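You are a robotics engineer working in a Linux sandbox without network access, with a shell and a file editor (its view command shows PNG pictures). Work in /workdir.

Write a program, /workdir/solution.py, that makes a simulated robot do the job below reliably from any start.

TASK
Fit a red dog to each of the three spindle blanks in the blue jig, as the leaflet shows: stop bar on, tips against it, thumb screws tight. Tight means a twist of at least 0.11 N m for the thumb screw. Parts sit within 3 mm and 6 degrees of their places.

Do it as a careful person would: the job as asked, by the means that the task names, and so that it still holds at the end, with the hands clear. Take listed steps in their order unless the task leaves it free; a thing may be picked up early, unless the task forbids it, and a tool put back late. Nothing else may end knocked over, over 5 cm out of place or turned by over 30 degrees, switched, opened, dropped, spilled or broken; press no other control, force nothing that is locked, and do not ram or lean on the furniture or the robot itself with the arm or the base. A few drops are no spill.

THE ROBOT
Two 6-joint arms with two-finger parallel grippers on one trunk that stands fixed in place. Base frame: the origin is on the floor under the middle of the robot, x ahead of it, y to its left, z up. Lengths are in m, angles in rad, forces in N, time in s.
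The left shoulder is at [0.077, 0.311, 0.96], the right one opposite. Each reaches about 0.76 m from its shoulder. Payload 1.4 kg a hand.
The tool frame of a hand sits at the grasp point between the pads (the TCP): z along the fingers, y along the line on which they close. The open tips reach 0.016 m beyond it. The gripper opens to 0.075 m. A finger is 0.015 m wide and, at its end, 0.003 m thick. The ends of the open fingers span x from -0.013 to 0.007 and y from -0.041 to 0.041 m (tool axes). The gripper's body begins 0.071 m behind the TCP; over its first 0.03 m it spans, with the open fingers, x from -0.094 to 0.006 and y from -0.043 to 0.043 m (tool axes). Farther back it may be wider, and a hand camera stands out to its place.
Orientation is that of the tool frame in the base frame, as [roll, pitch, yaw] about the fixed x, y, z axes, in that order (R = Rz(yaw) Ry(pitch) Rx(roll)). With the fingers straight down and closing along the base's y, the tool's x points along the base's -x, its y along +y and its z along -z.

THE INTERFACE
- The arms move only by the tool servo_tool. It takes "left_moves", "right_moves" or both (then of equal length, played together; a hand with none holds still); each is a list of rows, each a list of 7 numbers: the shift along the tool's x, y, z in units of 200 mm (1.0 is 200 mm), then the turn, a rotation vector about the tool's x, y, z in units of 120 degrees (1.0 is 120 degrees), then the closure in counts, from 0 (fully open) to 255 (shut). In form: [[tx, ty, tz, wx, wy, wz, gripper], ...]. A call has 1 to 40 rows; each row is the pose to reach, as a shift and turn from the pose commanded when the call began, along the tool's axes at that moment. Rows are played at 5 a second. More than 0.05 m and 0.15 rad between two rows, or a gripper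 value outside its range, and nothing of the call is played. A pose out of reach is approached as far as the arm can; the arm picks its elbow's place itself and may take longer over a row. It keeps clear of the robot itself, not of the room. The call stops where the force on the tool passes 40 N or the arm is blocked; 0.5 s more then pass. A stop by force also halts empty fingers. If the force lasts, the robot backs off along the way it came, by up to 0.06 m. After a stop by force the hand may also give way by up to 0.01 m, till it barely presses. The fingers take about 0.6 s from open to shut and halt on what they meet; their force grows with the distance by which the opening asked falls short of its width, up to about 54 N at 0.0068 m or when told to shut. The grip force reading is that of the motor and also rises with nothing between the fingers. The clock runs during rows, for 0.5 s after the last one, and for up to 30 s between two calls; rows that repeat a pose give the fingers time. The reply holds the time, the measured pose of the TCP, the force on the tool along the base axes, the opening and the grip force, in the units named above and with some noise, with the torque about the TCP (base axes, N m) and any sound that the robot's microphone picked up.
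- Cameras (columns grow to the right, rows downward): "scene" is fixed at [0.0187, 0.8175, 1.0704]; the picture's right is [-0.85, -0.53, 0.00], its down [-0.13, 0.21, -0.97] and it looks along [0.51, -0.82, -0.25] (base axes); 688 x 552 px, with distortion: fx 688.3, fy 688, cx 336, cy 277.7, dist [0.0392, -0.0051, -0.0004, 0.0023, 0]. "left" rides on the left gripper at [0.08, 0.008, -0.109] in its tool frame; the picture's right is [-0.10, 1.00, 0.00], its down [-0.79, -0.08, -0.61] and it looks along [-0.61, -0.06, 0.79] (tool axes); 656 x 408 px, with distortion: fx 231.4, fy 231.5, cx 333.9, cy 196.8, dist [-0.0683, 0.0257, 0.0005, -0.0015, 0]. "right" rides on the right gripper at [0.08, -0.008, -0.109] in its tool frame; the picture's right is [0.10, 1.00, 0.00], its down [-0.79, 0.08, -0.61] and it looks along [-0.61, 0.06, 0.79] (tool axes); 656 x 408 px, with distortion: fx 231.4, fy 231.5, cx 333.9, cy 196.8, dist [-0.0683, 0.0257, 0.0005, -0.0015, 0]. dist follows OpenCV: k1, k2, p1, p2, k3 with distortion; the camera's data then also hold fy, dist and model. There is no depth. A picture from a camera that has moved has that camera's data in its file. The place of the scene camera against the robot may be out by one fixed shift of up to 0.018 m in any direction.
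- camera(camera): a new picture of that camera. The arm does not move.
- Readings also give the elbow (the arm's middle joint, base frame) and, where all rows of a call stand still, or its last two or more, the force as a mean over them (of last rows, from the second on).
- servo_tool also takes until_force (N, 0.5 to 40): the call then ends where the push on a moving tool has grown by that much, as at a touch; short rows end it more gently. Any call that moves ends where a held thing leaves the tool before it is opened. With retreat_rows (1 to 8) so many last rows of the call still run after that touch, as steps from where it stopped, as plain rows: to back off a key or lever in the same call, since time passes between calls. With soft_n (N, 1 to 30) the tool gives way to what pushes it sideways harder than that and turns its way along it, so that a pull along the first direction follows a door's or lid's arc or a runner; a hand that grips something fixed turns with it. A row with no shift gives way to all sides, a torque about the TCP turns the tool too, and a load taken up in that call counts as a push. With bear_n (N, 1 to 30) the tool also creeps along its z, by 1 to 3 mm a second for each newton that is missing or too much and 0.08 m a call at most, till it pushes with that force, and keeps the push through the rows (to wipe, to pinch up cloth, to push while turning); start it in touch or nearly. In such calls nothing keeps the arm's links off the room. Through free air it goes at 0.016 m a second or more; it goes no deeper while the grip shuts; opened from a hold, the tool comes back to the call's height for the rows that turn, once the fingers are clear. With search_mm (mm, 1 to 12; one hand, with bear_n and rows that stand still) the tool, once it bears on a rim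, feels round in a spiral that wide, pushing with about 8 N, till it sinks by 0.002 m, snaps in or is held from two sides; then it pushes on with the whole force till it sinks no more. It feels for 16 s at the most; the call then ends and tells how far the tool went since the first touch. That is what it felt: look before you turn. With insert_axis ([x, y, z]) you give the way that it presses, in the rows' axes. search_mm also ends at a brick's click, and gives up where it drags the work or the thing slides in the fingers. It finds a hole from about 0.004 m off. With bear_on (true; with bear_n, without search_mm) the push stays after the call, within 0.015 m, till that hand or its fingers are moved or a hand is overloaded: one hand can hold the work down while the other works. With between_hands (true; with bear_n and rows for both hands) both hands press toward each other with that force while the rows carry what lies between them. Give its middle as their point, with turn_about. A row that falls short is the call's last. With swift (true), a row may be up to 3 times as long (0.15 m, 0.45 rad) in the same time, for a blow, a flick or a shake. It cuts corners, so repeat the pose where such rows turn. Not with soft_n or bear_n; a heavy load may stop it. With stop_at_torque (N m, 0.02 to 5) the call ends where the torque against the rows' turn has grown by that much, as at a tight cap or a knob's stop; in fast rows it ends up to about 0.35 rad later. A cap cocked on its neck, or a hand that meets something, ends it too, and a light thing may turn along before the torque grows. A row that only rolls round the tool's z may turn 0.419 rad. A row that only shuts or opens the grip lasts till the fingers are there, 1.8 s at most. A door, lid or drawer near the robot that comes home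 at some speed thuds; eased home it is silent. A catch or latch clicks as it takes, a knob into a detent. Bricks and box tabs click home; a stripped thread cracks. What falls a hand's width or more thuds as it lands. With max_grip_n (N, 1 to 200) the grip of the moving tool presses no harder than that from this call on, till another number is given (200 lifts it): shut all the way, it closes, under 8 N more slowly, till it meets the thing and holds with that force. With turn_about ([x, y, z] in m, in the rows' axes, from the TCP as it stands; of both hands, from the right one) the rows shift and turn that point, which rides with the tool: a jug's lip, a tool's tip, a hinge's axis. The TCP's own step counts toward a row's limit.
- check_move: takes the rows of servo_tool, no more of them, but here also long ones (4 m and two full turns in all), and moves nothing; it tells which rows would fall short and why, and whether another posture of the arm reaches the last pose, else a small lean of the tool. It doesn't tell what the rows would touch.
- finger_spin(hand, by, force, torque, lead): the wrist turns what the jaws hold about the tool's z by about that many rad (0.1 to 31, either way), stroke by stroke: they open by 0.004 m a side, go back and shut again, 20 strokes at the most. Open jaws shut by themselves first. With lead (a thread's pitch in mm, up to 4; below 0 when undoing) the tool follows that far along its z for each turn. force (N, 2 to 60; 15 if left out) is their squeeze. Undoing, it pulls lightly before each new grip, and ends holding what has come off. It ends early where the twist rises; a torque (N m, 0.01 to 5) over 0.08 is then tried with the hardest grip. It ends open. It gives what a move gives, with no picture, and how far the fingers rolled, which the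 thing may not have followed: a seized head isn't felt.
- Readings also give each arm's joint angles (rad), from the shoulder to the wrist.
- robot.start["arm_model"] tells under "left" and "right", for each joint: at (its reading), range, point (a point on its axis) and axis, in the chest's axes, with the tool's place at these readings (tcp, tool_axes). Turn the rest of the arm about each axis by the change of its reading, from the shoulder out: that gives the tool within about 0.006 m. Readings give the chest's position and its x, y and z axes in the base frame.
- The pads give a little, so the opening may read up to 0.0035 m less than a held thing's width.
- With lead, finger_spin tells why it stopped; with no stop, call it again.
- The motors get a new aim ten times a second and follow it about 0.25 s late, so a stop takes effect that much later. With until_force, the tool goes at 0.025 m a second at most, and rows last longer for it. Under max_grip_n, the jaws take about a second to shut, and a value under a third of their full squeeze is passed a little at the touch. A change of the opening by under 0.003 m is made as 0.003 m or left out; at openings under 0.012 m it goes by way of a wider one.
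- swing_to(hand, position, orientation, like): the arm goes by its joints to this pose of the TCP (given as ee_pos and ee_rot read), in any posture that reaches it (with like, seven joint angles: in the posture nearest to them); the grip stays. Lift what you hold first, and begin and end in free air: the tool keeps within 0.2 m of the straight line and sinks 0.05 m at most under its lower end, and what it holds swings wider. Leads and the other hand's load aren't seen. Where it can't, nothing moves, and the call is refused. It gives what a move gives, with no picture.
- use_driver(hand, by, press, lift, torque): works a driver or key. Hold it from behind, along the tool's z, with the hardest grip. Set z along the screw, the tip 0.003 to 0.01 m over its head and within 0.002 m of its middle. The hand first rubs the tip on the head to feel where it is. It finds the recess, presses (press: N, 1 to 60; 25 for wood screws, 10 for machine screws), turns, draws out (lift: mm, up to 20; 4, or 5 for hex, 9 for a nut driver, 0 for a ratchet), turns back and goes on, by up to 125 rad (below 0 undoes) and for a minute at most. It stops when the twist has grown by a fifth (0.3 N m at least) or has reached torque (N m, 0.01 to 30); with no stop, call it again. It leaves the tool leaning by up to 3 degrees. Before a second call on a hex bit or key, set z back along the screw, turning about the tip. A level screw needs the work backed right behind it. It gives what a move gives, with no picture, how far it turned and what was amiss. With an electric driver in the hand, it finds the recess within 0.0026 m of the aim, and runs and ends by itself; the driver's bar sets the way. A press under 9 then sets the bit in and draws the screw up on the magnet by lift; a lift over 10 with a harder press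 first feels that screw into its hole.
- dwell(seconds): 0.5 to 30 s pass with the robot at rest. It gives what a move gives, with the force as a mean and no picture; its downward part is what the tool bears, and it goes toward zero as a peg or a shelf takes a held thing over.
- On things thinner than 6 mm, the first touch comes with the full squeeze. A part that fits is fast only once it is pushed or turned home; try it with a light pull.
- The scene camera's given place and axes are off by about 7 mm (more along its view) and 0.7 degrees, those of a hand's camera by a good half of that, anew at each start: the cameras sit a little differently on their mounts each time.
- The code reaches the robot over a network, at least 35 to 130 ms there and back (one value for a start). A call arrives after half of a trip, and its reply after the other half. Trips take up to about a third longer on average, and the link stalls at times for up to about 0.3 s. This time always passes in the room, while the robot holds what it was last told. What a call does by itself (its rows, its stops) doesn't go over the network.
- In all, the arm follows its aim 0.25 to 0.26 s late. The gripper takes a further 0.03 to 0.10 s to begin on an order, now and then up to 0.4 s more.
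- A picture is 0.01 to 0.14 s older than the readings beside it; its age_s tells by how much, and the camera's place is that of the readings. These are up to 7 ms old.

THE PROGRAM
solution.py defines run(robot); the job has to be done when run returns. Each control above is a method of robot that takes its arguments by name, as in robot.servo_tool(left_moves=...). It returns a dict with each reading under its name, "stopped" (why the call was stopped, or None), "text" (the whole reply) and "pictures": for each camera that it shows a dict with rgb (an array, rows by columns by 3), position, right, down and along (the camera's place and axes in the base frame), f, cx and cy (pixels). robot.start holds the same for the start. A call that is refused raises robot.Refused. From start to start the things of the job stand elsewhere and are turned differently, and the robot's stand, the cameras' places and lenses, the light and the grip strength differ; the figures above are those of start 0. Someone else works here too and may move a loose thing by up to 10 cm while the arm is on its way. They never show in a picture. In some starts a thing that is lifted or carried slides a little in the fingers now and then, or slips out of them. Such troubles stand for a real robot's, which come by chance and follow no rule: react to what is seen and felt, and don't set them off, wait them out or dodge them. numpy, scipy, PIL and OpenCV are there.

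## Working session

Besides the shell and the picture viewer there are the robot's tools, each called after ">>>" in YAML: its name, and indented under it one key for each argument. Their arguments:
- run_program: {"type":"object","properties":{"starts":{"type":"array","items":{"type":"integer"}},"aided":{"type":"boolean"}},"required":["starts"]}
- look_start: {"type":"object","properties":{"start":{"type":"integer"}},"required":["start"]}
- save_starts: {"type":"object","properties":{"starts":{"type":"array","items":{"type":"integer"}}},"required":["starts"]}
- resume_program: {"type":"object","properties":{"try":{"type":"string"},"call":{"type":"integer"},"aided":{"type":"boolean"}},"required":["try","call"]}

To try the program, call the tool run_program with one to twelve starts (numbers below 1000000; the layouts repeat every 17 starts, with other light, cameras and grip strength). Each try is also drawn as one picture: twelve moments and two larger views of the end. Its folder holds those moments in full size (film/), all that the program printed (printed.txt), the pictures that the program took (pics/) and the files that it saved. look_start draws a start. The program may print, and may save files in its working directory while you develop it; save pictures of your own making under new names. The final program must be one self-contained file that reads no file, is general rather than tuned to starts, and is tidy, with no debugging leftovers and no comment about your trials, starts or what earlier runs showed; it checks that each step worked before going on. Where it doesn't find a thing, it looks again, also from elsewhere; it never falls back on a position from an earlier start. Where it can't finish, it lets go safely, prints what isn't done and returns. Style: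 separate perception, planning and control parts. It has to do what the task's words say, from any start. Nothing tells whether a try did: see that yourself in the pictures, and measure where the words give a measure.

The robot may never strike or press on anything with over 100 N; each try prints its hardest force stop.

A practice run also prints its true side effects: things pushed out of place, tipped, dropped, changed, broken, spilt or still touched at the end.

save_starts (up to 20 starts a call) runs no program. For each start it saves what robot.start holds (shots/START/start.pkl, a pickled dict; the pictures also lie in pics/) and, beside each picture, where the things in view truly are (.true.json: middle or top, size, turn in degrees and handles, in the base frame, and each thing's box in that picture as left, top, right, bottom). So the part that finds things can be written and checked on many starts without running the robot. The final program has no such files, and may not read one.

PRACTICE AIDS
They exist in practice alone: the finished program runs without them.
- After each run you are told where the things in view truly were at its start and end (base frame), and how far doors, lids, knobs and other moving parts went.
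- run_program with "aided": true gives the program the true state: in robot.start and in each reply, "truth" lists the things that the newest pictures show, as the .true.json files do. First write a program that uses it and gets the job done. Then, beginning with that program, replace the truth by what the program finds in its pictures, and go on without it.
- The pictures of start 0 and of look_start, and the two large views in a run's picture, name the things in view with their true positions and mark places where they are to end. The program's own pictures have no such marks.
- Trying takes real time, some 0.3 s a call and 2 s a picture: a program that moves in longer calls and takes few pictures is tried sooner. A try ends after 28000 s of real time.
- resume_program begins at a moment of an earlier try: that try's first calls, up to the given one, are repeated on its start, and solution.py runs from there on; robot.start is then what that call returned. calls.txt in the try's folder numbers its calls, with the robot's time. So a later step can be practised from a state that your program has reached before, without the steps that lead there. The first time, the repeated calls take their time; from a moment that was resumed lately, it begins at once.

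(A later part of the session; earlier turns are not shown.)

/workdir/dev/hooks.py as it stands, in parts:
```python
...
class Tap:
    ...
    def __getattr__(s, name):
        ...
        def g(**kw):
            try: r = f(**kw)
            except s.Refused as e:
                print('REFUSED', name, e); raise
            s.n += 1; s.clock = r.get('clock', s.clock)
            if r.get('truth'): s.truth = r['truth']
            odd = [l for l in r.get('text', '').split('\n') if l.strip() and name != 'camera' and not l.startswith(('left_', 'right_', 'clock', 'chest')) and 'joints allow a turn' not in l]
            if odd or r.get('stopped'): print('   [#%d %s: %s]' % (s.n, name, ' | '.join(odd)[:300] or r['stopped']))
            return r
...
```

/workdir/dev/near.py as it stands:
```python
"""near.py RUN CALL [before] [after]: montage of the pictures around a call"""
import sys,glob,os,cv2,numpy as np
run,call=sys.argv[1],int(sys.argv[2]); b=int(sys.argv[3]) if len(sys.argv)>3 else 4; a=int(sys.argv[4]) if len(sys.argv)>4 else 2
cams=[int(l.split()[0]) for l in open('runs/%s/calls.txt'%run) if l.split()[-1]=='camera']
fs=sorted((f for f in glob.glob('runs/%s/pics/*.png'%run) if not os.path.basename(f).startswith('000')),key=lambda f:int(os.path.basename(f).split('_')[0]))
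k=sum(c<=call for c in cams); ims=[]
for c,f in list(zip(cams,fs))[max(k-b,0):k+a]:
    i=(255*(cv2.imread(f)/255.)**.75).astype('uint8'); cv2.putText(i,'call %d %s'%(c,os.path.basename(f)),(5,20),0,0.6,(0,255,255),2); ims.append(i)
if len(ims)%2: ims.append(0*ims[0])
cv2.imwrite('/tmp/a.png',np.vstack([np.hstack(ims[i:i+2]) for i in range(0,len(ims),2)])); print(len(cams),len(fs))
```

>>> run_program:
  starts: [41,40,42,44,45,46,47,48,49,51]
  aided: false

```text
start 41: the program ran to its end; ended at 2073 s after 1034 calls; force stops 0; side effects: none; picture: runs/042_start41/film.png
truly, at the start (base frame, m): stop bar middle [0.705, 0.263, 0.751], turned 178.0 degrees; carrier dog middle [0.515, 0.311, 0.784], turned -81.0 degrees; spindle blank middle [0.528, -0.232, 0.77], turned 145.0 degrees; carrier dog middle [0.525, 0.252, 0.784], turned -81.0 degrees; spindle blank middle [0.575, -0.249, 0.77], turned 71.0 degrees; carrier dog middle [0.534, 0.192, 0.784], turned -81.0 degrees; spindle blank middle [0.623, -0.265, 0.77], turned -3.0 degrees; thumb screw middle [0.388, 0.303, 0.757], turned -177.0 degrees; thumb screw middle [0.481, 0.289, 0.758], turned 80.0 degrees; thumb screw middle [0.434, 0.118, 0.751], turned -116.0 degrees; dog board middle [0.525, 0.252, 0.763], turned -81.0 degrees; blank board middle [0.575, -0.249, 0.755], turned -109.0 degrees
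truly, at the end (base frame, m): stop bar middle [0.54, 0.064, 0.795], turned -90.0 degrees; carrier dog middle [0.595, 0.038, 0.785], turned -93.0 degrees; spindle blank middle [0.595, -0.014, 0.798], turned 0.0 degrees; carrier dog middle [0.54, 0.038, 0.785], turned -93.0 degrees; spindle blank middle [0.54, -0.014, 0.798], turned 0.0 degrees; carrier dog middle [0.485, 0.038, 0.785], turned -93.0 degrees; spindle blank middle [0.485, -0.014, 0.798], turned 180.0 degrees; thumb screw middle [0.54, 0.038, 0.82], turned 154.0 degrees; thumb screw middle [0.595, 0.038, 0.82], turned 125.0 degrees; thumb screw middle [0.485, 0.038, 0.82], turned -5.0 degrees; dog board middle [0.524, 0.251, 0.763], turned -81.0 degrees
survey@64 . stop_bar@108 .. fdog@151 . mdog@194 . ndog@239 s-1.2 fblank@296 s0.5 mblank@348 s-2.0 nblank@403 s0.0 ftip@411 aside . T27:0.26/0.26 fscrew@634 s0.0 mtip@642 aside ... T27:0.33/0.28 mscrew@864 s-1.0 ntip@872 !!near thumb screw: the screw is not where it was@880
 . T27:0.25/0.24 nscrew@1033 end@1034 
SUMMARY all done clock 2072.6 cpu 310 MB 356

start 40: the program ran to its end; ended at 2072 s after 1047 calls; force stops 0; side effects: none; picture: runs/042_start40/film.png
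truly, at the start (base frame, m): stop bar middle [0.65, 0.253, 0.761], turned 9.0 degrees; carrier dog middle [0.572, 0.302, 0.784], turned -81.0 degrees; spindle blank middle [0.468, -0.207, 0.77], turned 154.0 degrees; carrier dog middle [0.581, 0.243, 0.784], turned -81.0 degrees; spindle blank middle [0.517, -0.215, 0.77], turned 80.0 degrees; carrier dog middle [0.59, 0.183, 0.784], turned -81.0 degrees; spindle blank middle [0.567, -0.224, 0.77], turned 7.0 degrees; thumb screw middle [0.407, 0.318, 0.751], turned -103.0 degrees; thumb screw middle [0.482, 0.248, 0.758], turned -80.0 degrees; thumb screw middle [0.374, 0.18, 0.751], turned 48.0 degrees; blank board middle [0.517, -0.215, 0.755], turned -100.0 degrees; dog board middle [0.581, 0.243, 0.763], turned -81.0 degrees
truly, at the end (base frame, m): stop bar middle [0.54, 0.064, 0.795], turned 90.0 degrees; carrier dog middle [0.595, 0.038, 0.785], turned -93.0 degrees; spindle blank middle [0.595, -0.014, 0.798], turned 0.0 degrees; carrier dog middle [0.54, 0.038, 0.785], turned -93.0 degrees; spindle blank middle [0.54, -0.014, 0.798], turned 0.0 degrees; carrier dog middle [0.485, 0.038, 0.785], turned -93.0 degrees; spindle blank middle [0.485, -0.014, 0.798], turned 180.0 degrees; thumb screw middle [0.54, 0.038, 0.82], turned 125.0 degrees; thumb screw middle [0.595, 0.038, 0.82], turned 149.0 degrees; thumb screw middle [0.485, 0.038, 0.82], turned 120.0 degrees; blank board middle [0.517, -0.215, 0.755], turned -100.0 degrees; dog board middle [0.586, 0.24, 0.763], turned -83.0 degrees
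survey@64 . stop_bar@108 . fdog@153 .. mdog@206 . ndog@243 s-1.8 fblank@299 s0.2 mblank@354 !!near blank: the blank is not where it was@361
 search !!near blank: the blank is not where it was@378
 !!near blank: the blank is not where it was@388
 !!near blank: the blank is not where it was@398
 s-0.8 nblank@456 s-0.5 ftip@463 . T27:0.29/0.27 fscrew@667 s-0.2 mtip@675 . T27:0.26/0.31 mscrew@838 s-0.2 ntip@846 ..... !!near thumb screw: the screw does not find its hole@918
 . T27:0.2/0.22 nscrew@1046 end@1047 
SUMMARY all done clock 2071.9 cpu 347 MB 327

start 42: the program ran to its end; ended at 2115 s after 1026 calls; force stops 0; side effects: none; picture: runs/042_start42/film.png
truly, at the start (base frame, m): stop bar middle [0.684, 0.22, 0.76], turned -104.0 degrees; carrier dog middle [0.572, 0.251, 0.784], turned -91.0 degrees; spindle blank middle [0.384, -0.269, 0.77], turned 140.0 degrees; carrier dog middle [0.571, 0.191, 0.784], turned -91.0 degrees; spindle blank middle [0.43, -0.29, 0.77], turned 66.0 degrees; carrier dog middle [0.571, 0.131, 0.784], turned -91.0 degrees; spindle blank middle [0.475, -0.31, 0.77], turned -7.0 degrees; thumb screw middle [0.424, 0.266, 0.751], turned -179.0 degrees; thumb screw middle [0.446, 0.229, 0.751], turned 152.0 degrees; thumb screw middle [0.498, 0.095, 0.758], turned 1.0 degrees; blank board middle [0.43, -0.29, 0.755], turned -114.0 degrees; dog board middle [0.571, 0.191, 0.763], turned -91.0 degrees
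truly, at the end (base frame, m): stop bar middle [0.54, 0.014, 0.795], turned -90.0 degrees; carrier dog middle [0.485, -0.012, 0.785], turned -93.0 degrees; spindle blank middle [0.595, -0.064, 0.798], turned 0.0 degrees; carrier dog middle [0.595, -0.012, 0.785], turned -93.0 degrees; spindle blank middle [0.485, -0.064, 0.798], turned 0.0 degrees; carrier dog middle [0.54, -0.012, 0.785], turned -93.0 degrees; spindle blank middle [0.54, -0.064, 0.798], turned 0.0 degrees; thumb screw middle [0.54, -0.012, 0.82], turned 100.0 degrees; thumb screw middle [0.485, -0.012, 0.82], turned 107.0 degrees; thumb screw middle [0.595, -0.012, 0.82], turned -94.0 degrees; blank board middle [0.43, -0.29, 0.755], turned -114.0 degrees
survey@64 . stop_bar@102 . fdog@145 . mdog@182 . ndog@219 s-0.8 fblank@267 s0.0 mblank@322 s-0.5 nblank@369 s-0.8 ftip@376 !!far thumb screw: the screw is not where it was@389
 raked !!far thumb screw: the screw is not where it was@427
 aside . T27:0.05/0.04 T27:-0.02/0.05 T27:0.38/0.22 fscrew@675 s-0.2 mtip@682 . T27:0.26/0.25 mscrew@862 s-1.2 ntip@869 . T27:0.29/0.23 nscrew@1025 end@1026 
SUMMARY all done clock 2114.6 cpu 322 MB 318

start 44: the program ran to its end; ended at 2020 s after 1007 calls; force stops 0; side effects: none; picture: runs/042_start44/film.png
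truly, at the start (base frame, m): stop bar middle [0.687, 0.291, 0.76], turned -48.0 degrees; carrier dog middle [0.576, 0.326, 0.784], turned -96.0 degrees; spindle blank middle [0.514, -0.235, 0.77], turned 151.0 degrees; carrier dog middle [0.57, 0.266, 0.784], turned -96.0 degrees; spindle blank middle [0.563, -0.246, 0.77], turned 78.0 degrees; carrier dog middle [0.564, 0.206, 0.784], turned -96.0 degrees; spindle blank middle [0.611, -0.256, 0.77], turned 4.0 degrees; thumb screw middle [0.549, 0.341, 0.758], turned 31.0 degrees; thumb screw middle [0.41, 0.196, 0.751], turned -172.0 degrees; thumb screw middle [0.477, 0.183, 0.758], turned -10.0 degrees; dog board middle [0.57, 0.266, 0.763], turned -96.0 degrees
truly, at the end (base frame, m): stop bar middle [0.54, 0.064, 0.795], turned -90.0 degrees; carrier dog middle [0.54, 0.038, 0.785], turned -93.0 degrees; spindle blank middle [0.595, -0.014, 0.798], turned 0.0 degrees; carrier dog middle [0.485, 0.038, 0.785], turned -93.0 degrees; spindle blank middle [0.54, -0.015, 0.798], turned 180.0 degrees; carrier dog middle [0.595, 0.038, 0.785], turned -93.0 degrees; spindle blank middle [0.485, -0.014, 0.798], turned 180.0 degrees; thumb screw middle [0.485, 0.038, 0.82], turned -159.0 degrees; thumb screw middle [0.54, 0.038, 0.82], turned 141.0 degrees; thumb screw middle [0.595, 0.038, 0.82], turned -125.0 degrees; dog board middle [0.57, 0.266, 0.763], turned -96.0 degrees; blank board middle [0.563, -0.245, 0.755], turned -102.0 degrees
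survey@64 . stop_bar@108 . fdog@153 . mdog@198 . ndog@243 s-1.0 fblank@293 s0.2 mblank@338 s-0.8 nblank@383 s-0.5 ftip@390 search search . T27:0.21/0.23 fscrew@610 s-0.2 mtip@618 . T27:0.07/0.03 T27:0.24/0.22 mscrew@806 s-0.2 ntip@814 .. T27:0.1/0.14 T36:0.17/0.12 T45:0.36/0.35 nscrew@1006 end@1007 
SUMMARY all done clock 2020.0 cpu 270 MB 315

start 45: the program ran to its end; ended at 2290 s after 1093 calls; force stops 0; side effects: none; picture: runs/042_start45/film.png
truly, at the start (base frame, m): stop bar middle [0.617, 0.294, 0.761], turned -90.0 degrees; carrier dog middle [0.529, 0.383, 0.784], turned -89.0 degrees; spindle blank middle [0.514, -0.136, 0.77], turned 130.0 degrees; carrier dog middle [0.53, 0.323, 0.784], turned -89.0 degrees; spindle blank middle [0.556, -0.163, 0.77], turned 57.0 degrees; carrier dog middle [0.531, 0.263, 0.784], turned -89.0 degrees; spindle blank middle [0.598, -0.191, 0.77], turned -17.0 degrees; thumb screw middle [0.371, 0.378, 0.751], turned 125.0 degrees; thumb screw middle [0.397, 0.316, 0.751], turned -130.0 degrees; thumb screw middle [0.512, 0.202, 0.751], turned -105.0 degrees; dog board middle [0.53, 0.323, 0.763], turned -89.0 degrees
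truly, at the end (base frame, m): stop bar middle [0.54, 0.164, 0.795], turned -90.0 degrees; carrier dog middle [0.595, 0.138, 0.785], turned -93.0 degrees; spindle blank middle [0.595, 0.086, 0.798], turned -180.0 degrees; carrier dog middle [0.54, 0.138, 0.785], turned -93.0 degrees; spindle blank middle [0.485, 0.085, 0.798], turned 0.0 degrees; carrier dog middle [0.485, 0.138, 0.785], turned -93.0 degrees; spindle blank middle [0.54, 0.086, 0.798], turned 0.0 degrees; thumb screw middle [0.54, 0.138, 0.82], turned 104.0 degrees; thumb screw middle [0.595, 0.138, 0.82], turned 147.0 degrees; thumb screw middle [0.485, 0.138, 0.82], turned -40.0 degrees; dog board middle [0.53, 0.323, 0.763], turned -89.0 degrees
141 . mdog@182 . ndog@217 !![#247 servo_tool: stopped in row 9 (left hand): the held thing left the tool; the commanded pose is now the measured one] !!far blank: the left arm was stopped (stopped in row 9 (left hand): the held thing left the tool; the commanded pose is now the measured one)@248
 search s-1.0 fblank@314 s-1.0 mblank@371 s0.8 nblank@427 s0.0 ftip@434 aside . T27:0.22/0.27 fscrew@637 s-1.0 mtip@644 .. T27:0.21/0.17 T36:0.22/0.21 mscrew@822 s-1.2 ntip@829 aside !![#849 servo_tool: stopped in row 3 (left hand): the held thing left the tool; the commanded pose is now the measured one] !!near thumb screw: the left arm was stopped (stopped in row 3 (left hand): the held thing left the tool; the commanded pose is now the measured one)@850
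 search aside !![#889 servo_tool: stopped in row 9 (left hand): the held thing left the tool; the commanded pose is now the measured one] !!near thumb screw: the left arm was stopped (stopped in row 9 (left hand): the held thing left the tool; the commanded pose is now the measured one)@890
 search aside . T27:0.26/0.25 nscrew@1092 end@1093 
SUMMARY all done clock 2289.9 cpu 359 MB 320

start 46: the program ran to its end; ended at 2216 s after 1172 calls; force stops 0; side effects: none; picture: runs/042_start46/film.png
truly, at the start (base frame, m): stop bar middle [0.658, 0.179, 0.761], turned 49.0 degrees; carrier dog middle [0.55, 0.235, 0.784], turned -90.0 degrees; spindle blank middle [0.444, -0.319, 0.77], turned 175.0 degrees; carrier dog middle [0.55, 0.175, 0.784], turned -90.0 degrees; spindle blank middle [0.493, -0.309, 0.77], turned 102.0 degrees; carrier dog middle [0.55, 0.115, 0.784], turned -90.0 degrees; spindle blank middle [0.542, -0.299, 0.77], turned 28.0 degrees; thumb screw middle [0.462, 0.308, 0.751], turned -12.0 degrees; thumb screw middle [0.406, 0.212, 0.751], turned -170.0 degrees; thumb screw middle [0.427, 0.134, 0.751], turned 114.0 degrees; dog board middle [0.55, 0.175, 0.763], turned -90.0 degrees; blank board middle [0.493, -0.309, 0.755], turned -78.0 degrees
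truly, at the end (base frame, m): stop bar middle [0.54, 0.014, 0.795], turned 91.0 degrees; carrier dog middle [0.595, -0.012, 0.785], turned -93.0 degrees; spindle blank middle [0.485, -0.065, 0.798], turned 0.0 degrees; carrier dog middle [0.54, -0.012, 0.785], turned -93.0 degrees; spindle blank middle [0.54, -0.064, 0.798], turned 0.0 degrees; carrier dog middle [0.485, -0.012, 0.785], turned -93.0 degrees; spindle blank middle [0.595, -0.064, 0.798], turned 0.0 degrees; thumb screw middle [0.595, -0.012, 0.82], turned 128.0 degrees; thumb screw middle [0.54, -0.012, 0.82], turned 105.0 degrees; thumb screw middle [0.485, -0.012, 0.82], turned 111.0 degrees; blank board middle [0.494, -0.309, 0.755], turned -78.0 degrees
survey@64 . stop_bar@108 !![#135 servo_tool: stopped in row 10 (left hand): the held thing left the tool; the commanded pose is now the measured one] !!far dog: the left arm was stopped (stopped in row 10 (left hand): the held thing left the tool; the commanded pose is now the measured one)@136
 search . fdog@191 . mdog@236 . ndog@271 s-0.5 fblank@327 s-0.5 mblank@382 s-0.5 nblank@427 s-0.5 ftip@434 . T27:0.16/0.16 T36:0.15/0.23 T45:0.23/0.21 fscrew@660 s-0.2 mtip@667 ..... !!middle thumb screw: the screw does not find its hole@734
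 ..... !!middle thumb screw: the screw does not find its hole@784
 aside !!middle thumb screw: the screw is not where it was@803
 ... T27:0.2/0.21 mscrew@987 s0.5 ntip@994 . T27:0.15/0.19 T36:0.22/0.21 nscrew@1171 end@1172 
SUMMARY all done clock 2215.5 cpu 300 MB 319

start 47: the program ran to its end; ended at 2191 s after 1091 calls; force stops 1, the hardest at 40 N; side effects: none; picture: runs/042_start47/film.png
truly, at the start (base frame, m): stop bar middle [0.64, 0.276, 0.761], turned 167.0 degrees; carrier dog middle [0.58, 0.309, 0.784], turned -97.0 degrees; spindle blank middle [0.407, -0.24, 0.77], turned 171.0 degrees; carrier dog middle [0.572, 0.249, 0.784], turned -97.0 degrees; spindle blank middle [0.456, -0.234, 0.77], turned 97.0 degrees; carrier dog middle [0.565, 0.189, 0.784], turned -97.0 degrees; spindle blank middle [0.506, -0.228, 0.77], turned 23.0 degrees; thumb screw middle [0.523, 0.403, 0.751], turned -69.0 degrees; thumb screw middle [0.454, 0.269, 0.751], turned -143.0 degrees; thumb screw middle [0.384, 0.155, 0.751], turned -156.0 degrees; blank board middle [0.456, -0.234, 0.755], turned -83.0 degrees; dog board middle [0.572, 0.249, 0.763], turned -97.0 degrees
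truly, at the end (base frame, m): stop bar middle [0.54, 0.065, 0.795], turned 90.0 degrees; carrier dog middle [0.54, 0.038, 0.785], turned -93.0 degrees; spindle blank middle [0.485, -0.013, 0.798], turned 0.0 degrees; carrier dog middle [0.595, 0.038, 0.785], turned -93.0 degrees; spindle blank middle [0.54, -0.013, 0.798], turned 0.0 degrees; carrier dog middle [0.485, 0.038, 0.785], turned -93.0 degrees; spindle blank middle [0.595, -0.014, 0.798], turned 0.0 degrees; thumb screw middle [0.485, 0.038, 0.82], turned -159.0 degrees; thumb screw middle [0.595, 0.038, 0.82], turned 111.0 degrees; thumb screw middle [0.54, 0.038, 0.82], turned 154.0 degrees; blank board middle [0.456, -0.234, 0.755], turned -83.0 degrees; dog board middle [0.572, 0.249, 0.763], turned -97.0 degrees
 N] !![#1071 servo_tool: stops so far: 1, the hardest at 40 N] !![#1072 servo_tool: stops so far: 1, the hardest at 40 N] !![#1073 servo_tool: stops so far: 1, the hardest at 40 N] !![#1074 servo_tool: stops so far: 1, the hardest at 40 N] !![#1075 servo_tool: stops so far: 1, the hardest at 40 N] !![#1077 servo_tool: stops so far: 1, the hardest at 40 N] !![#1078 servo_tool: stops so far: 1, the hardest at 40 N] !![#1079 servo_tool: stops so far: 1, the hardest at 40 N] !![#1080 servo_tool: stops so far: 1, the hardest at 40 N] !![#1081 servo_tool: stops so far: 1, the hardest at 40 N] !![#1083 servo_tool: stops so far: 1, the hardest at 40 N] !![#1084 servo_tool: stops so far: 1, the hardest at 40 N] !![#1085 servo_tool: stops so far: 1, the hardest at 40 N] T27:0.25/0.26 !![#1086 servo_tool: stops so far: 1, the hardest at 40 N] !![#1087 servo_tool: stops so far: 1, the hardest at 40 N] !![#1088 servo_tool: stops so far: 1, the hardest at 40 N] !![#1090 servo_tool: stops so far: 1, the hardest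 at 40 N] nscrew@1090 !![#1091 servo_tool: stops so far: 1, the hardest at 40 N] end@1091 
SUMMARY all done clock 2191.3 cpu 334 MB 321

start 48: the program ran to its end; ended at 2055 s after 1060 calls; force stops 0; side effects: none; picture: runs/042_start48/film.png
truly, at the start (base frame, m): stop bar middle [0.619, 0.215, 0.761], turned 6.0 degrees; carrier dog middle [0.543, 0.268, 0.784], turned -84.0 degrees; spindle blank middle [0.505, -0.274, 0.77], turned 155.0 degrees; carrier dog middle [0.549, 0.208, 0.784], turned -84.0 degrees; spindle blank middle [0.554, -0.282, 0.77], turned 81.0 degrees; carrier dog middle [0.555, 0.149, 0.784], turned -84.0 degrees; spindle blank middle [0.603, -0.29, 0.77], turned 7.0 degrees; thumb screw middle [0.44, 0.227, 0.754], turned 116.0 degrees; thumb screw middle [0.382, 0.179, 0.751], turned -150.0 degrees; thumb screw middle [0.43, 0.02, 0.757], turned -166.0 degrees; blank board middle [0.554, -0.282, 0.755], turned -99.0 degrees; dog board middle [0.549, 0.208, 0.763], turned -84.0 degrees
truly, at the end (base frame, m): stop bar middle [0.54, 0.014, 0.795], turned 90.0 degrees; carrier dog middle [0.54, -0.012, 0.785], turned -93.0 degrees; spindle blank middle [0.595, -0.064, 0.798], turned 0.0 degrees; carrier dog middle [0.485, -0.012, 0.785], turned -93.0 degrees; spindle blank middle [0.485, -0.064, 0.798], turned -180.0 degrees; carrier dog middle [0.595, -0.012, 0.785], turned -93.0 degrees; spindle blank middle [0.54, -0.064, 0.798], turned 0.0 degrees; thumb screw middle [0.54, -0.012, 0.82], turned 71.0 degrees; thumb screw middle [0.485, -0.012, 0.82], turned -108.0 degrees; thumb screw middle [0.595, -0.012, 0.82], turned 91.0 degrees; blank board middle [0.553, -0.282, 0.755], turned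 -99.0 degrees; dog board middle [0.549, 0.208, 0.763], turned -84.0 degrees
survey@64 .. stop_bar@116 .. fdog@161 . mdog@196 . ndog@231 s-1.0 fblank@288 s-1.2 mblank@343 s-1.0 nblank@398 s-0.8 ftip@405 aside . T27:0.05/0.07 T27:0.07/0.05 T27:0.02/0.03 T27:0.04/0.03 T27:0.03/0.07 T27:0.06/0.12 T27:0.21/0.24 fscrew@635 s-0.5 mtip@642 . T27:0.22/0.24 mscrew@831 s-0.8 ntip@838 ..... !!near thumb screw: the screw does not find its hole@903
 ... T27:0.29/0.22 nscrew@1059 end@1060 
SUMMARY all done clock 2055.1 cpu 312 MB 315

start 49: the program ran to its end; ended at 2326 s after 1107 calls; force stops 0; side effects: none; picture: runs/042_start49/film.png
truly, at the start (base frame, m): stop bar middle [0.612, 0.279, 0.76], turned -73.0 degrees; carrier dog middle [0.498, 0.274, 0.784], turned -76.0 degrees; spindle blank middle [0.528, -0.293, 0.77], turned 143.0 degrees; carrier dog middle [0.512, 0.216, 0.784], turned -76.0 degrees; spindle blank middle [0.575, -0.31, 0.77], turned 70.0 degrees; carrier dog middle [0.527, 0.158, 0.784], turned -76.0 degrees; spindle blank middle [0.621, -0.327, 0.77], turned -4.0 degrees; thumb screw middle [0.381, 0.277, 0.754], turned -173.0 degrees; thumb screw middle [0.373, 0.144, 0.751], turned 21.0 degrees; thumb screw middle [0.527, 0.09, 0.751], turned -125.0 degrees; dog board middle [0.512, 0.216, 0.763], turned -76.0 degrees
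truly, at the end (base frame, m): stop bar middle [0.54, 0.014, 0.795], turned -90.0 degrees; carrier dog middle [0.595, -0.012, 0.785], turned -93.0 degrees; spindle blank middle [0.595, -0.064, 0.798], turned 0.0 degrees; carrier dog middle [0.54, -0.012, 0.785], turned -92.0 degrees; spindle blank middle [0.54, -0.064, 0.798], turned 0.0 degrees; carrier dog middle [0.485, -0.012, 0.785], turned -90.0 degrees; spindle blank middle [0.485, -0.067, 0.798], turned 180.0 degrees; thumb screw middle [0.595, -0.012, 0.82], turned 136.0 degrees; thumb screw middle [0.54, -0.012, 0.82], turned -160.0 degrees; thumb screw middle [0.527, 0.09, 0.751], turned -125.0 degrees; dog board middle [0.512, 0.215, 0.763], turned -76.0 degrees; blank board middle [0.575, -0.31, 0.755], turned -110.0 degrees
. fdog@149 . mdog@184 . ndog@229 s-1.0 fblank@285 s-0.5 mblank@330 s0.5 nblank@385 s0.2 ftip@392 .. T27:0.1/0.03 T27:0.03/0.05 T27:0.05/0.09 T27:0.06/0.04 T27:0.05/0.03 T27:0.04/0.05 T27:0.33/0.28 fscrew@617 s0.0 mtip@624 ... T27:0.22/0.25 mscrew@815 s3.2 !!near tip: the blank is not where it was@832
 !!near tip: the blank is not where it was@842
 !!near tip: the blank is not where it was@852
 search !!near tip: the blank is not where it was@869
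 search !!near tip: the blank is not where it was@886
 search search search search !!near tip: the blank is not where it was@927
 !!near tip: the blank is not where it was@938
 !!near tip: the blank is not where it was@948
 !!near tip: the blank is not where it was@958
 !!near tip: the blank is not where it was@968
 search search search search search !!near tip: the blank is not where it was@1014
 search search search search search search !!near tip: the blank is not where it was@1067
 search !!near tip: the blank is not where it was@1084
 !!near tip: the blank is not where it was@1094
 !!near tip: the blank is not where it was@1104
 end@1107 
SUMMARY not done: ['near tip'] clock 2325.4 cpu 502 MB 324

start 51: the program ran to its end; ended at 2929 s after 1375 calls; force stops 1, the hardest at 40 N; side effects: none; picture: runs/042_start51/film.png
truly, at the start (base frame, m): stop bar middle [0.605, 0.275, 0.761], turned -4.0 degrees; carrier dog middle [0.54, 0.34, 0.784], turned -94.0 degrees; spindle blank middle [0.517, -0.192, 0.77], turned 147.0 degrees; carrier dog middle [0.535, 0.28, 0.784], turned -94.0 degrees; spindle blank middle [0.565, -0.206, 0.77], turned 73.0 degrees; carrier dog middle [0.531, 0.22, 0.784], turned -94.0 degrees; spindle blank middle [0.613, -0.221, 0.77], turned 0.0 degrees; thumb screw middle [0.422, 0.458, 0.751], turned 104.0 degrees; thumb screw middle [0.38, 0.369, 0.751], turned -44.0 degrees; thumb screw middle [0.383, 0.174, 0.751], turned -163.0 degrees; dog board middle [0.535, 0.28, 0.763], turned -94.0 degrees
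truly, at the end (base frame, m): stop bar middle [0.54, 0.114, 0.795], turned 90.0 degrees; carrier dog middle [0.54, 0.088, 0.785], turned -93.0 degrees; spindle blank middle [0.54, 0.036, 0.798], turned 0.0 degrees; carrier dog middle [0.485, 0.088, 0.785], turned -92.0 degrees; spindle blank middle [0.595, 0.036, 0.798], turned 0.0 degrees; carrier dog middle [0.595, 0.088, 0.785], turned -93.0 degrees; spindle blank middle [0.485, 0.036, 0.798], turned 180.0 degrees; thumb screw middle [0.485, 0.088, 0.82], turned 102.0 degrees; thumb screw middle [0.595, 0.088, 0.82], turned 98.0 degrees; thumb screw middle [0.54, 0.088, 0.82], turned 100.0 degrees; dog board middle [0.532, 0.275, 0.763], turned -99.0 degrees
ervo_tool: stops so far: 1, the hardest at 40 N] !![#1357 servo_tool: stops so far: 1, the hardest at 40 N] !![#1358 servo_tool: stops so far: 1, the hardest at 40 N] T63:0.17/0.28 !![#1359 servo_tool: stops so far: 1, the hardest at 40 N] !![#1360 servo_tool: stops so far: 1, the hardest at 40 N] !![#1361 servo_tool: stops so far: 1, the hardest at 40 N] !![#1363 servo_tool: stops so far: 1, the hardest at 40 N] !![#1364 servo_tool: stops so far: 1, the hardest at 40 N] !![#1365 servo_tool: stops so far: 1, the hardest at 40 N] !![#1366 servo_tool: stops so far: 1, the hardest at 40 N] !![#1367 servo_tool: stops so far: 1, the hardest at 40 N] !![#1368 servo_tool: stops so far: 1, the hardest at 40 N] !![#1369 servo_tool: stops so far: 1, the hardest at 40 N] T72:0.22/0.29 !![#1370 servo_tool: stops so far: 1, the hardest at 40 N] !![#1371 servo_tool: stops so far: 1, the hardest at 40 N] !![#1372 servo_tool: stops so far: 1, the hardest at 40 N] !![#1374 servo_tool: stops so far: 1, the hardest at 40 N] nscrew@1374 !![#1375 servo_tool: stops so far: 1, the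 hardest at 40 N] end@1375 
SUMMARY all done clock 2928.9 cpu 611 MB 358
```

```bash
cd /workdir && sed -i "s/'left_', 'right_', 'clock', 'chest'/'left_', 'right_', 'clock', 'chest', 'stops so far'/" dev/hooks.py && sed -i '/stops so far: 1, the hardest at 40 N\]$/d' runs/042_*/notes.txt && awk '/^checkpoint 815/{p=1} p' runs/042_start49/notes.txt | head -50 | cut -c1-170; echo; awk '/^checkpoint 354/{p=1} p' runs/042_start40/notes.txt | head -36 | cut -c1-170; ls runs/042_start49/recog* | tr '\n' ' ' | sed 's#runs/042_start49/##g' | cut -c1-900
```

```text
checkpoint 815 middle_thumb_screw clock 1569.1 cpu 220
#822 short 0.00325
#829 adopt blank 0.6032 172 [ 578.8 -198.8  766.8] rpy [-179.7   72.8  151.1]
#829 plan right 1.751 False [-4.9  0.  -1.8] rpy [ 0. 84.  0.] (-0.06 1.23 1 0.69 0.86 0.69)
near tip: the blank is not where it was
checkpoint 832 setback clock 1627.2 cpu 249
#842 adopt blank 0.4673 85 [ 539.8 -355.7  769.9] rpy [173.5  66.   82.9]
#842 adopt blank 0.04631 106 [ 520.  -313.7  767.5] rpy [179.8  88.8  70.1]
#842 adopt blank 0.06266 225 [ 567.6 -332.3  765.5] rpy [179.1  87.4  69.9]
#842 adopt blank 0.1375 377 [ 630.2 -317.9  774.8] rpy [-178.8   89.6 -111. ]
#842 adopt blank 0.7268 68 [ 679.8 -326.1  744.9] rpy [-177.7   86.7 -111.9]
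near tip: the blank is not where it was
checkpoint 842 setback clock 1647.8 cpu 261
#852 adopt blank 0.5518 155 [ 656.3 -378.4  747.6] rpy [   8.3   89.9 -102.6]
#852 adopt blank 0.09618 43 [ 531.5 -290.6  767.4] rpy [179.6  85.5  69.8]
#852 adopt blank 0.08325 87 [ 573.9 -314.2  774.5] rpy [-175.8   82.5   64.4]
#852 adopt blank 0.01295 330 [ 622.8 -322.2  769.9] rpy [  -0.3   89.3 -111.7]
#852 adopt blank 0.5202 41 [ 578.6 -406.5  758.7] rpy [ -5.7  74.8 131.5]
near tip: the blank is not where it was
checkpoint 852 setback clock 1674.6 cpu 271
#855 search blank [ 0.68 -0.33]
#862 adopt blank 0.1195 49 [ 532.  -289.9  766.4] rpy [   1.4   84.2 -112.6]
#862 adopt blank 0.02181 219 [ 574.2 -309.7  772.4] rpy [-179.7   87.8   69.3]
#862 adopt blank 0.0293 390 [ 611.1 -351.1  770.5] rpy [ 179.9   88.1 -110.9]
#862 adopt blank 0.7172 99 [ 538.3 -409.1  746.9] rpy [158.7  88.8 136.1]
#869 adopt blank 0.3688 139 [ 569.6 -420.9  745. ] rpy [  0.9  89.9 -18.9]
#869 adopt blank 0.07693 197 [ 528.1 -282.4  774.4] rpy [   0.1   88.  -111.3]
#869 adopt blank 0.05604 157 [ 572.6 -285.1  777.6] rpy [-179.2   88.1 -112.9]
#869 adopt blank 0.1414 111 [ 627.6 -305.4  765.1] rpy [  -1.9   89.1 -111.2]
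#869 adopt blank 0.5272 101 [ 567.6 -422.1  743.6] rpy [-173.3   86.3  -12.1]
near tip: the blank is not where it was
checkpoint 869 setback clock 1714.3 cpu 284
#872 search blank [ 0.54 -0.41]
#879 adopt blank 0.04142 287 [ 521.  -316.5  769. ] rpy [-178.7   86.8 -112.5]
#879 adopt blank 0.1079 205 [ 558.6 -326.4  774.8] rpy [  -6.3   88.5 -112.8]
#879 adopt blank 0.1731 384 [ 630.  -306.7  770.1] rpy [ 175.9   89.9 -115. ]
#879 adopt blank 0.6602 125 [ 357.2 -564.3  759.8] rpy [-158.8   72.9  108.1]
#886 adopt blank 0.1636 235 [ 294.2 -621.1  767.8] rpy [ 1.2 75.  97.7]
#886 adopt blank 0 0 [ 534.9 -271.8  770. ] rpy [-119.1   90.   130.1]
#886 adopt blank 0 0 [ 581.7 -289.6  770. ] rpy [-119.1   90.   130.1]
#886 adopt blank 0 0 [ 628.4 -307.3  770. ] rpy [-119.1   90.   130.1]
near tip: the blank is not where it was
checkpoint 886 setback clock 1755.8 cpu 295
#889 search blank [ 0.36 -0.56]
#896 adopt blank 0.15 123 [ 527.8 -273.   769.8] rpy [  -3.3   80.2 -108.7]
#896 adopt blank 0.09182 140 [ 581.2 -297.2  770. ] rpy [ 176.8   82.  -108.5]
#896 adopt blank 0.2704 96 [ 628.2 -304.   769.4] rpy [ 164.1   90.  -126.3]
#896 search blank [ 0.27 -0.45]
#903 adopt blank 0.06156 178 [ 530.6 -282.1  771.2] rpy [ 179.8   89.1 -111.5]
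#903 adopt blank 0.04624 200 [ 555.2 -346.7  774.6] rpy [-179.8   89.1 -112.2]

checkpoint 354 middle_blank clock 640.1 cpu 168
#361 adopt blank 0.5519 445 [ 560.3 -219.4  770.3] rpy [  0.8  89.8 -98.6]
#361 adopt blank 0.1071 167 [ 472.6 -170.5  767. ] rpy [ -0.3  89.8 -97.2]
#361 adopt blank 0.03187 179 [ 518.6 -183.7  770.2] rpy [179.9  88.  -98.9]
#361 adopt blank 0.5553 445 [ 560.3 -219.4  770.3] rpy [  0.1  89.8 -99.3]
#361 adopt blank 0.5595 445 [ 560.3 -219.4  770.3] rpy [  3.3  89.8 -96.1]
#361 adopt blank 0.5595 445 [ 560.3 -219.4  770.3] rpy [  4.2  89.8 -95.2]
#361 adopt blank 0.54 110 [ 510.2 -605.4  750.9] rpy [179.7  86.4  90.1]
near blank: the blank is not where it was
checkpoint 361 setback clock 654.8 cpu 190
#364 search blank [ 0.56 -0.22]
#371 adopt blank 0.01073 128 [ 467.2 -174.1  771.6] rpy [-176.8   82.4   77.2]
#371 adopt blank 0.001697 390 [ 510.6 -203.4  768.5] rpy [179.5  89.6 -99.5]
#371 adopt blank 0.8219 422 [ 560.  -218.   771.2] rpy [  -5.    90.  -104.6]
#378 adopt blank 0.5629 448 [ 560.1 -219.2  770.4] rpy [  -1.5   89.9 -101. ]
#378 adopt blank 0.1439 157 [ 470.8 -172.9  767.3] rpy [175.9  85.8 -95.7]
#378 adopt blank 0.04244 252 [ 516.3 -184.3  769.9] rpy [ 179.6   89.7 -101.2]
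#378 adopt blank 0.567 448 [ 560.1 -219.2  770.3] rpy [  -2.4   89.9 -101.8]
#378 adopt blank 0.5709 446 [ 560.2 -218.3  770.3] rpy [ 15.2  89.8 -84.2]
#378 adopt blank 0.5636 448 [ 560.1 -219.2  770.4] rpy [  -1.7   89.9 -101.2]
#378 adopt blank 0.8677 82 [ 503.7 -492.8  783.7] rpy [-154.2   74.5  117.9]
near blank: the blank is not where it was
checkpoint 378 setback clock 705.9 cpu 213
#388 adopt blank 0.4649 342 [ 474.9 -519.5  799. ] rpy [178.5  36.  107.6]
#388 adopt blank 0 0 [ 466.7 -173.   770. ] rpy [ -10.7   90.  -110.2]
#388 adopt blank 0 0 [ 516.  -181.2  770. ] rpy [ -10.7   90.  -110.2]
#388 adopt blank 0.1046 33 [ 556.8 -247.7  770.6] rpy [179.1  88.7 -98.5]
#388 adopt blank 0.4984 313 [ 469.8 -513.8  816.3] rpy [-169.5   36.8  125.2]
#388 adopt blank 0.9926 58 [ 376.3 -506.7  775.6] rpy [179.4  68.6  44.3]
near blank: the blank is not where it was
checkpoint 388 setback clock 742.3 cpu 229
#398 adopt blank 0.3957 235 [ 299.2 -610.8  753.9] rpy [-0.6 81.2 69.4]
#398 adopt blank 0.243 24 [ 455.4 -170.8  762.5] rpy [170.2  83.9 -97.2]
#398 adopt blank 0.0369 86 [ 517.2 -185.6  769.5] rpy [-177.7   87.3 -101.6]
#398 adopt blank 0.6576 161 [ 566.3 -218.1  765.6] rpy [   1.6   87.5 -100.9]
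near blank: the blank is not where it was
recognise_064_0.pkl recognise_064_1.pkl recognise_064_2.pkl recognise_064_3.pkl recognise_064_4.pkl recognise_064_5.pkl recognise_064_6.pkl recognise_071_7.pkl recognise_1006_44.pkl recognise_1006_45.pkl recognise_1006_46.pkl recognise_1014_47.pkl recognise_1024_48.pkl recognise_1031_49.pkl recognise_1059_50.pkl recognise_1067_51.pkl recognise_1067_52.pkl recognise_1077_53.pkl recognise_1084_54.pkl recognise_1084_55.pkl recognise_1084_56.pkl recognise_1094_57.pkl recognise_1094_58.pkl recognise_1104_59.pkl recognise_1104_60.pkl recognise_116_8.pkl recognise_157_9.pkl recognise_192_10.pkl recognise_237_11.pkl recognise_292_12.pkl recognise_337_13.pkl recognise_400_14.pkl recognise_632_15.pkl recognise_829_16.pkl recognise_842_17.pkl recognise_842_18.pkl recognise_852_19.pkl recognise_852_20.pkl recognise_862_21.pkl recognise_869_22.pkl recognise_869_23.pkl recognise_879_24.pkl recognise_8
```

```bash
cd /workdir && python3 dev/near.py 042_start49 832 4 2
```

```text
255 255
```

View /tmp/a.png

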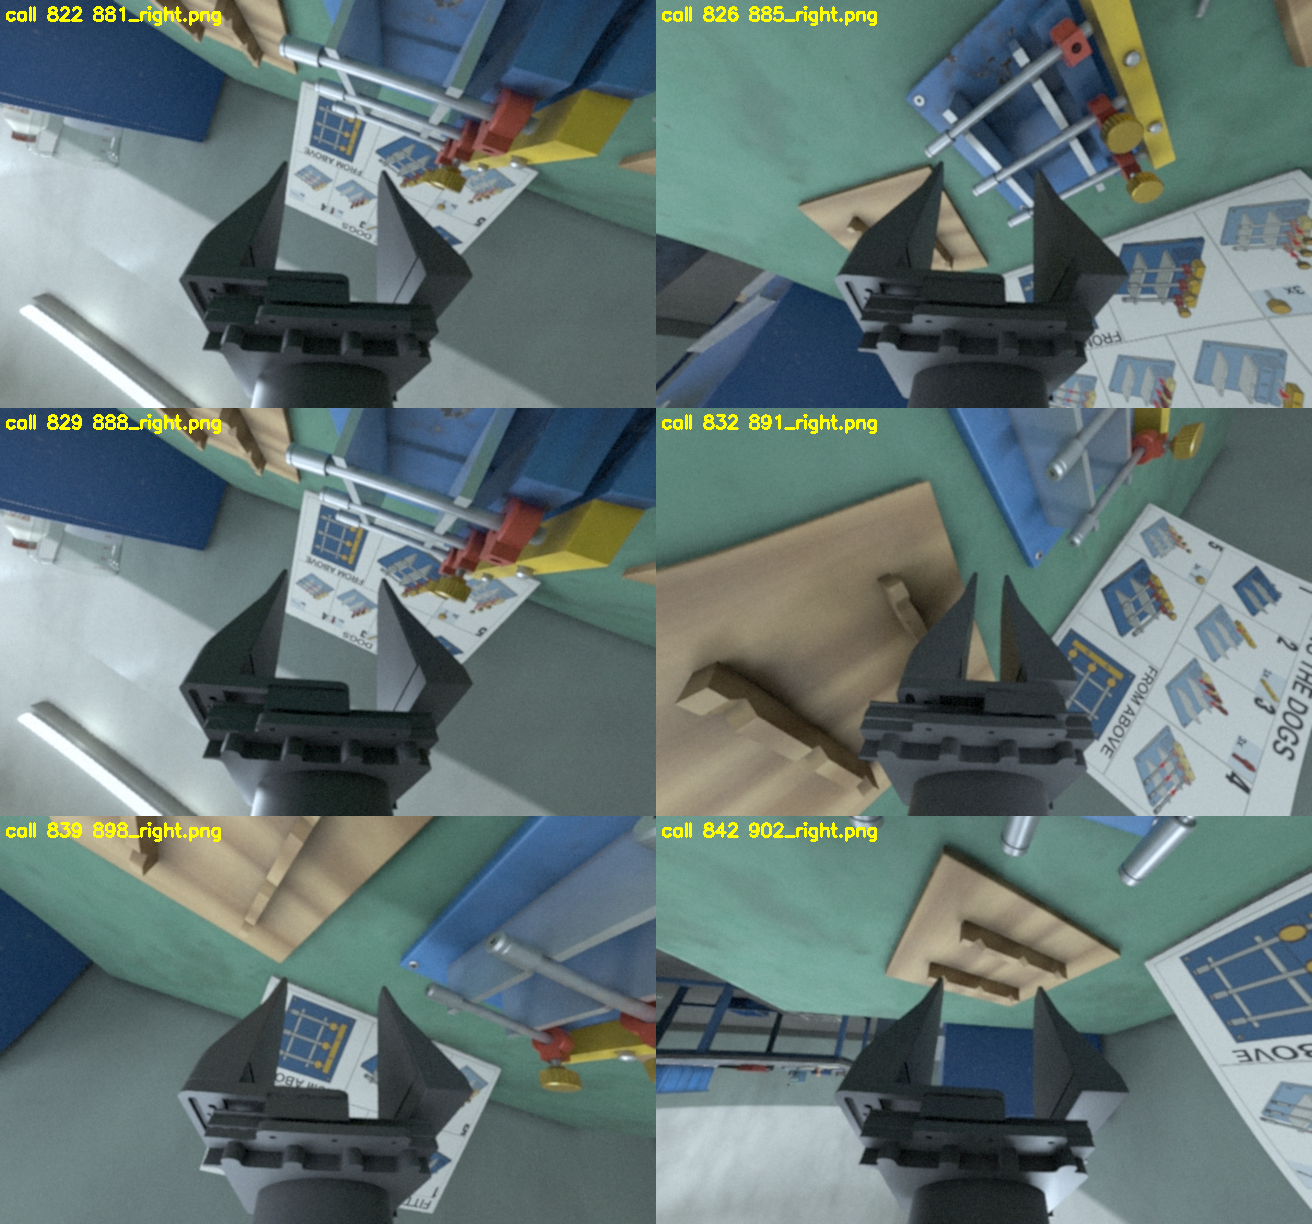

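```bash
cd /workdir; ls; ls src; wc -l src/*.py; ls runs | tail -25; df -h /workdir | tail -1; free -g
```

```text
__pycache__
backup
build.py
data
dev
dump_truth.py
par.sh
pics
runs
shots
solution.py
src
start0
00_head.py
10_geometry.py
20_models.py
30_vision.py
35_calibration.py
40_scene.py
50_paths.py
55_grips.py
60_control.py
70_cell.py
75_handling.py
80_fitting.py
90_job.py
    37 src/00_head.py
   154 src/10_geometry.py
   422 src/20_models.py
   310 src/30_vision.py
   123 src/35_calibration.py
   448 src/40_scene.py
   131 src/50_paths.py
   494 src/55_grips.py
   202 src/60_control.py
   135 src/70_cell.py
   219 src/75_handling.py
   209 src/80_fitting.py
   172 src/90_job.py
  3056 total
036_start34
036_start35
036_start36
036_start37
036_start38
036_start39
036_start40
036_start41
036_start43
036_start50
037_start41
038_start41
039_start41
040_start37
041_start37
042_start40
042_start41
042_start42
042_start44
042_start45
042_start46
042_start47
042_start48
042_start49
042_start51
/dev/vda        252G  4.8G   77G   6% /
               total        used        free      shared  buff/cache   available
Mem:               3           0           3           0           0           3
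Swap:              0           0           0
```

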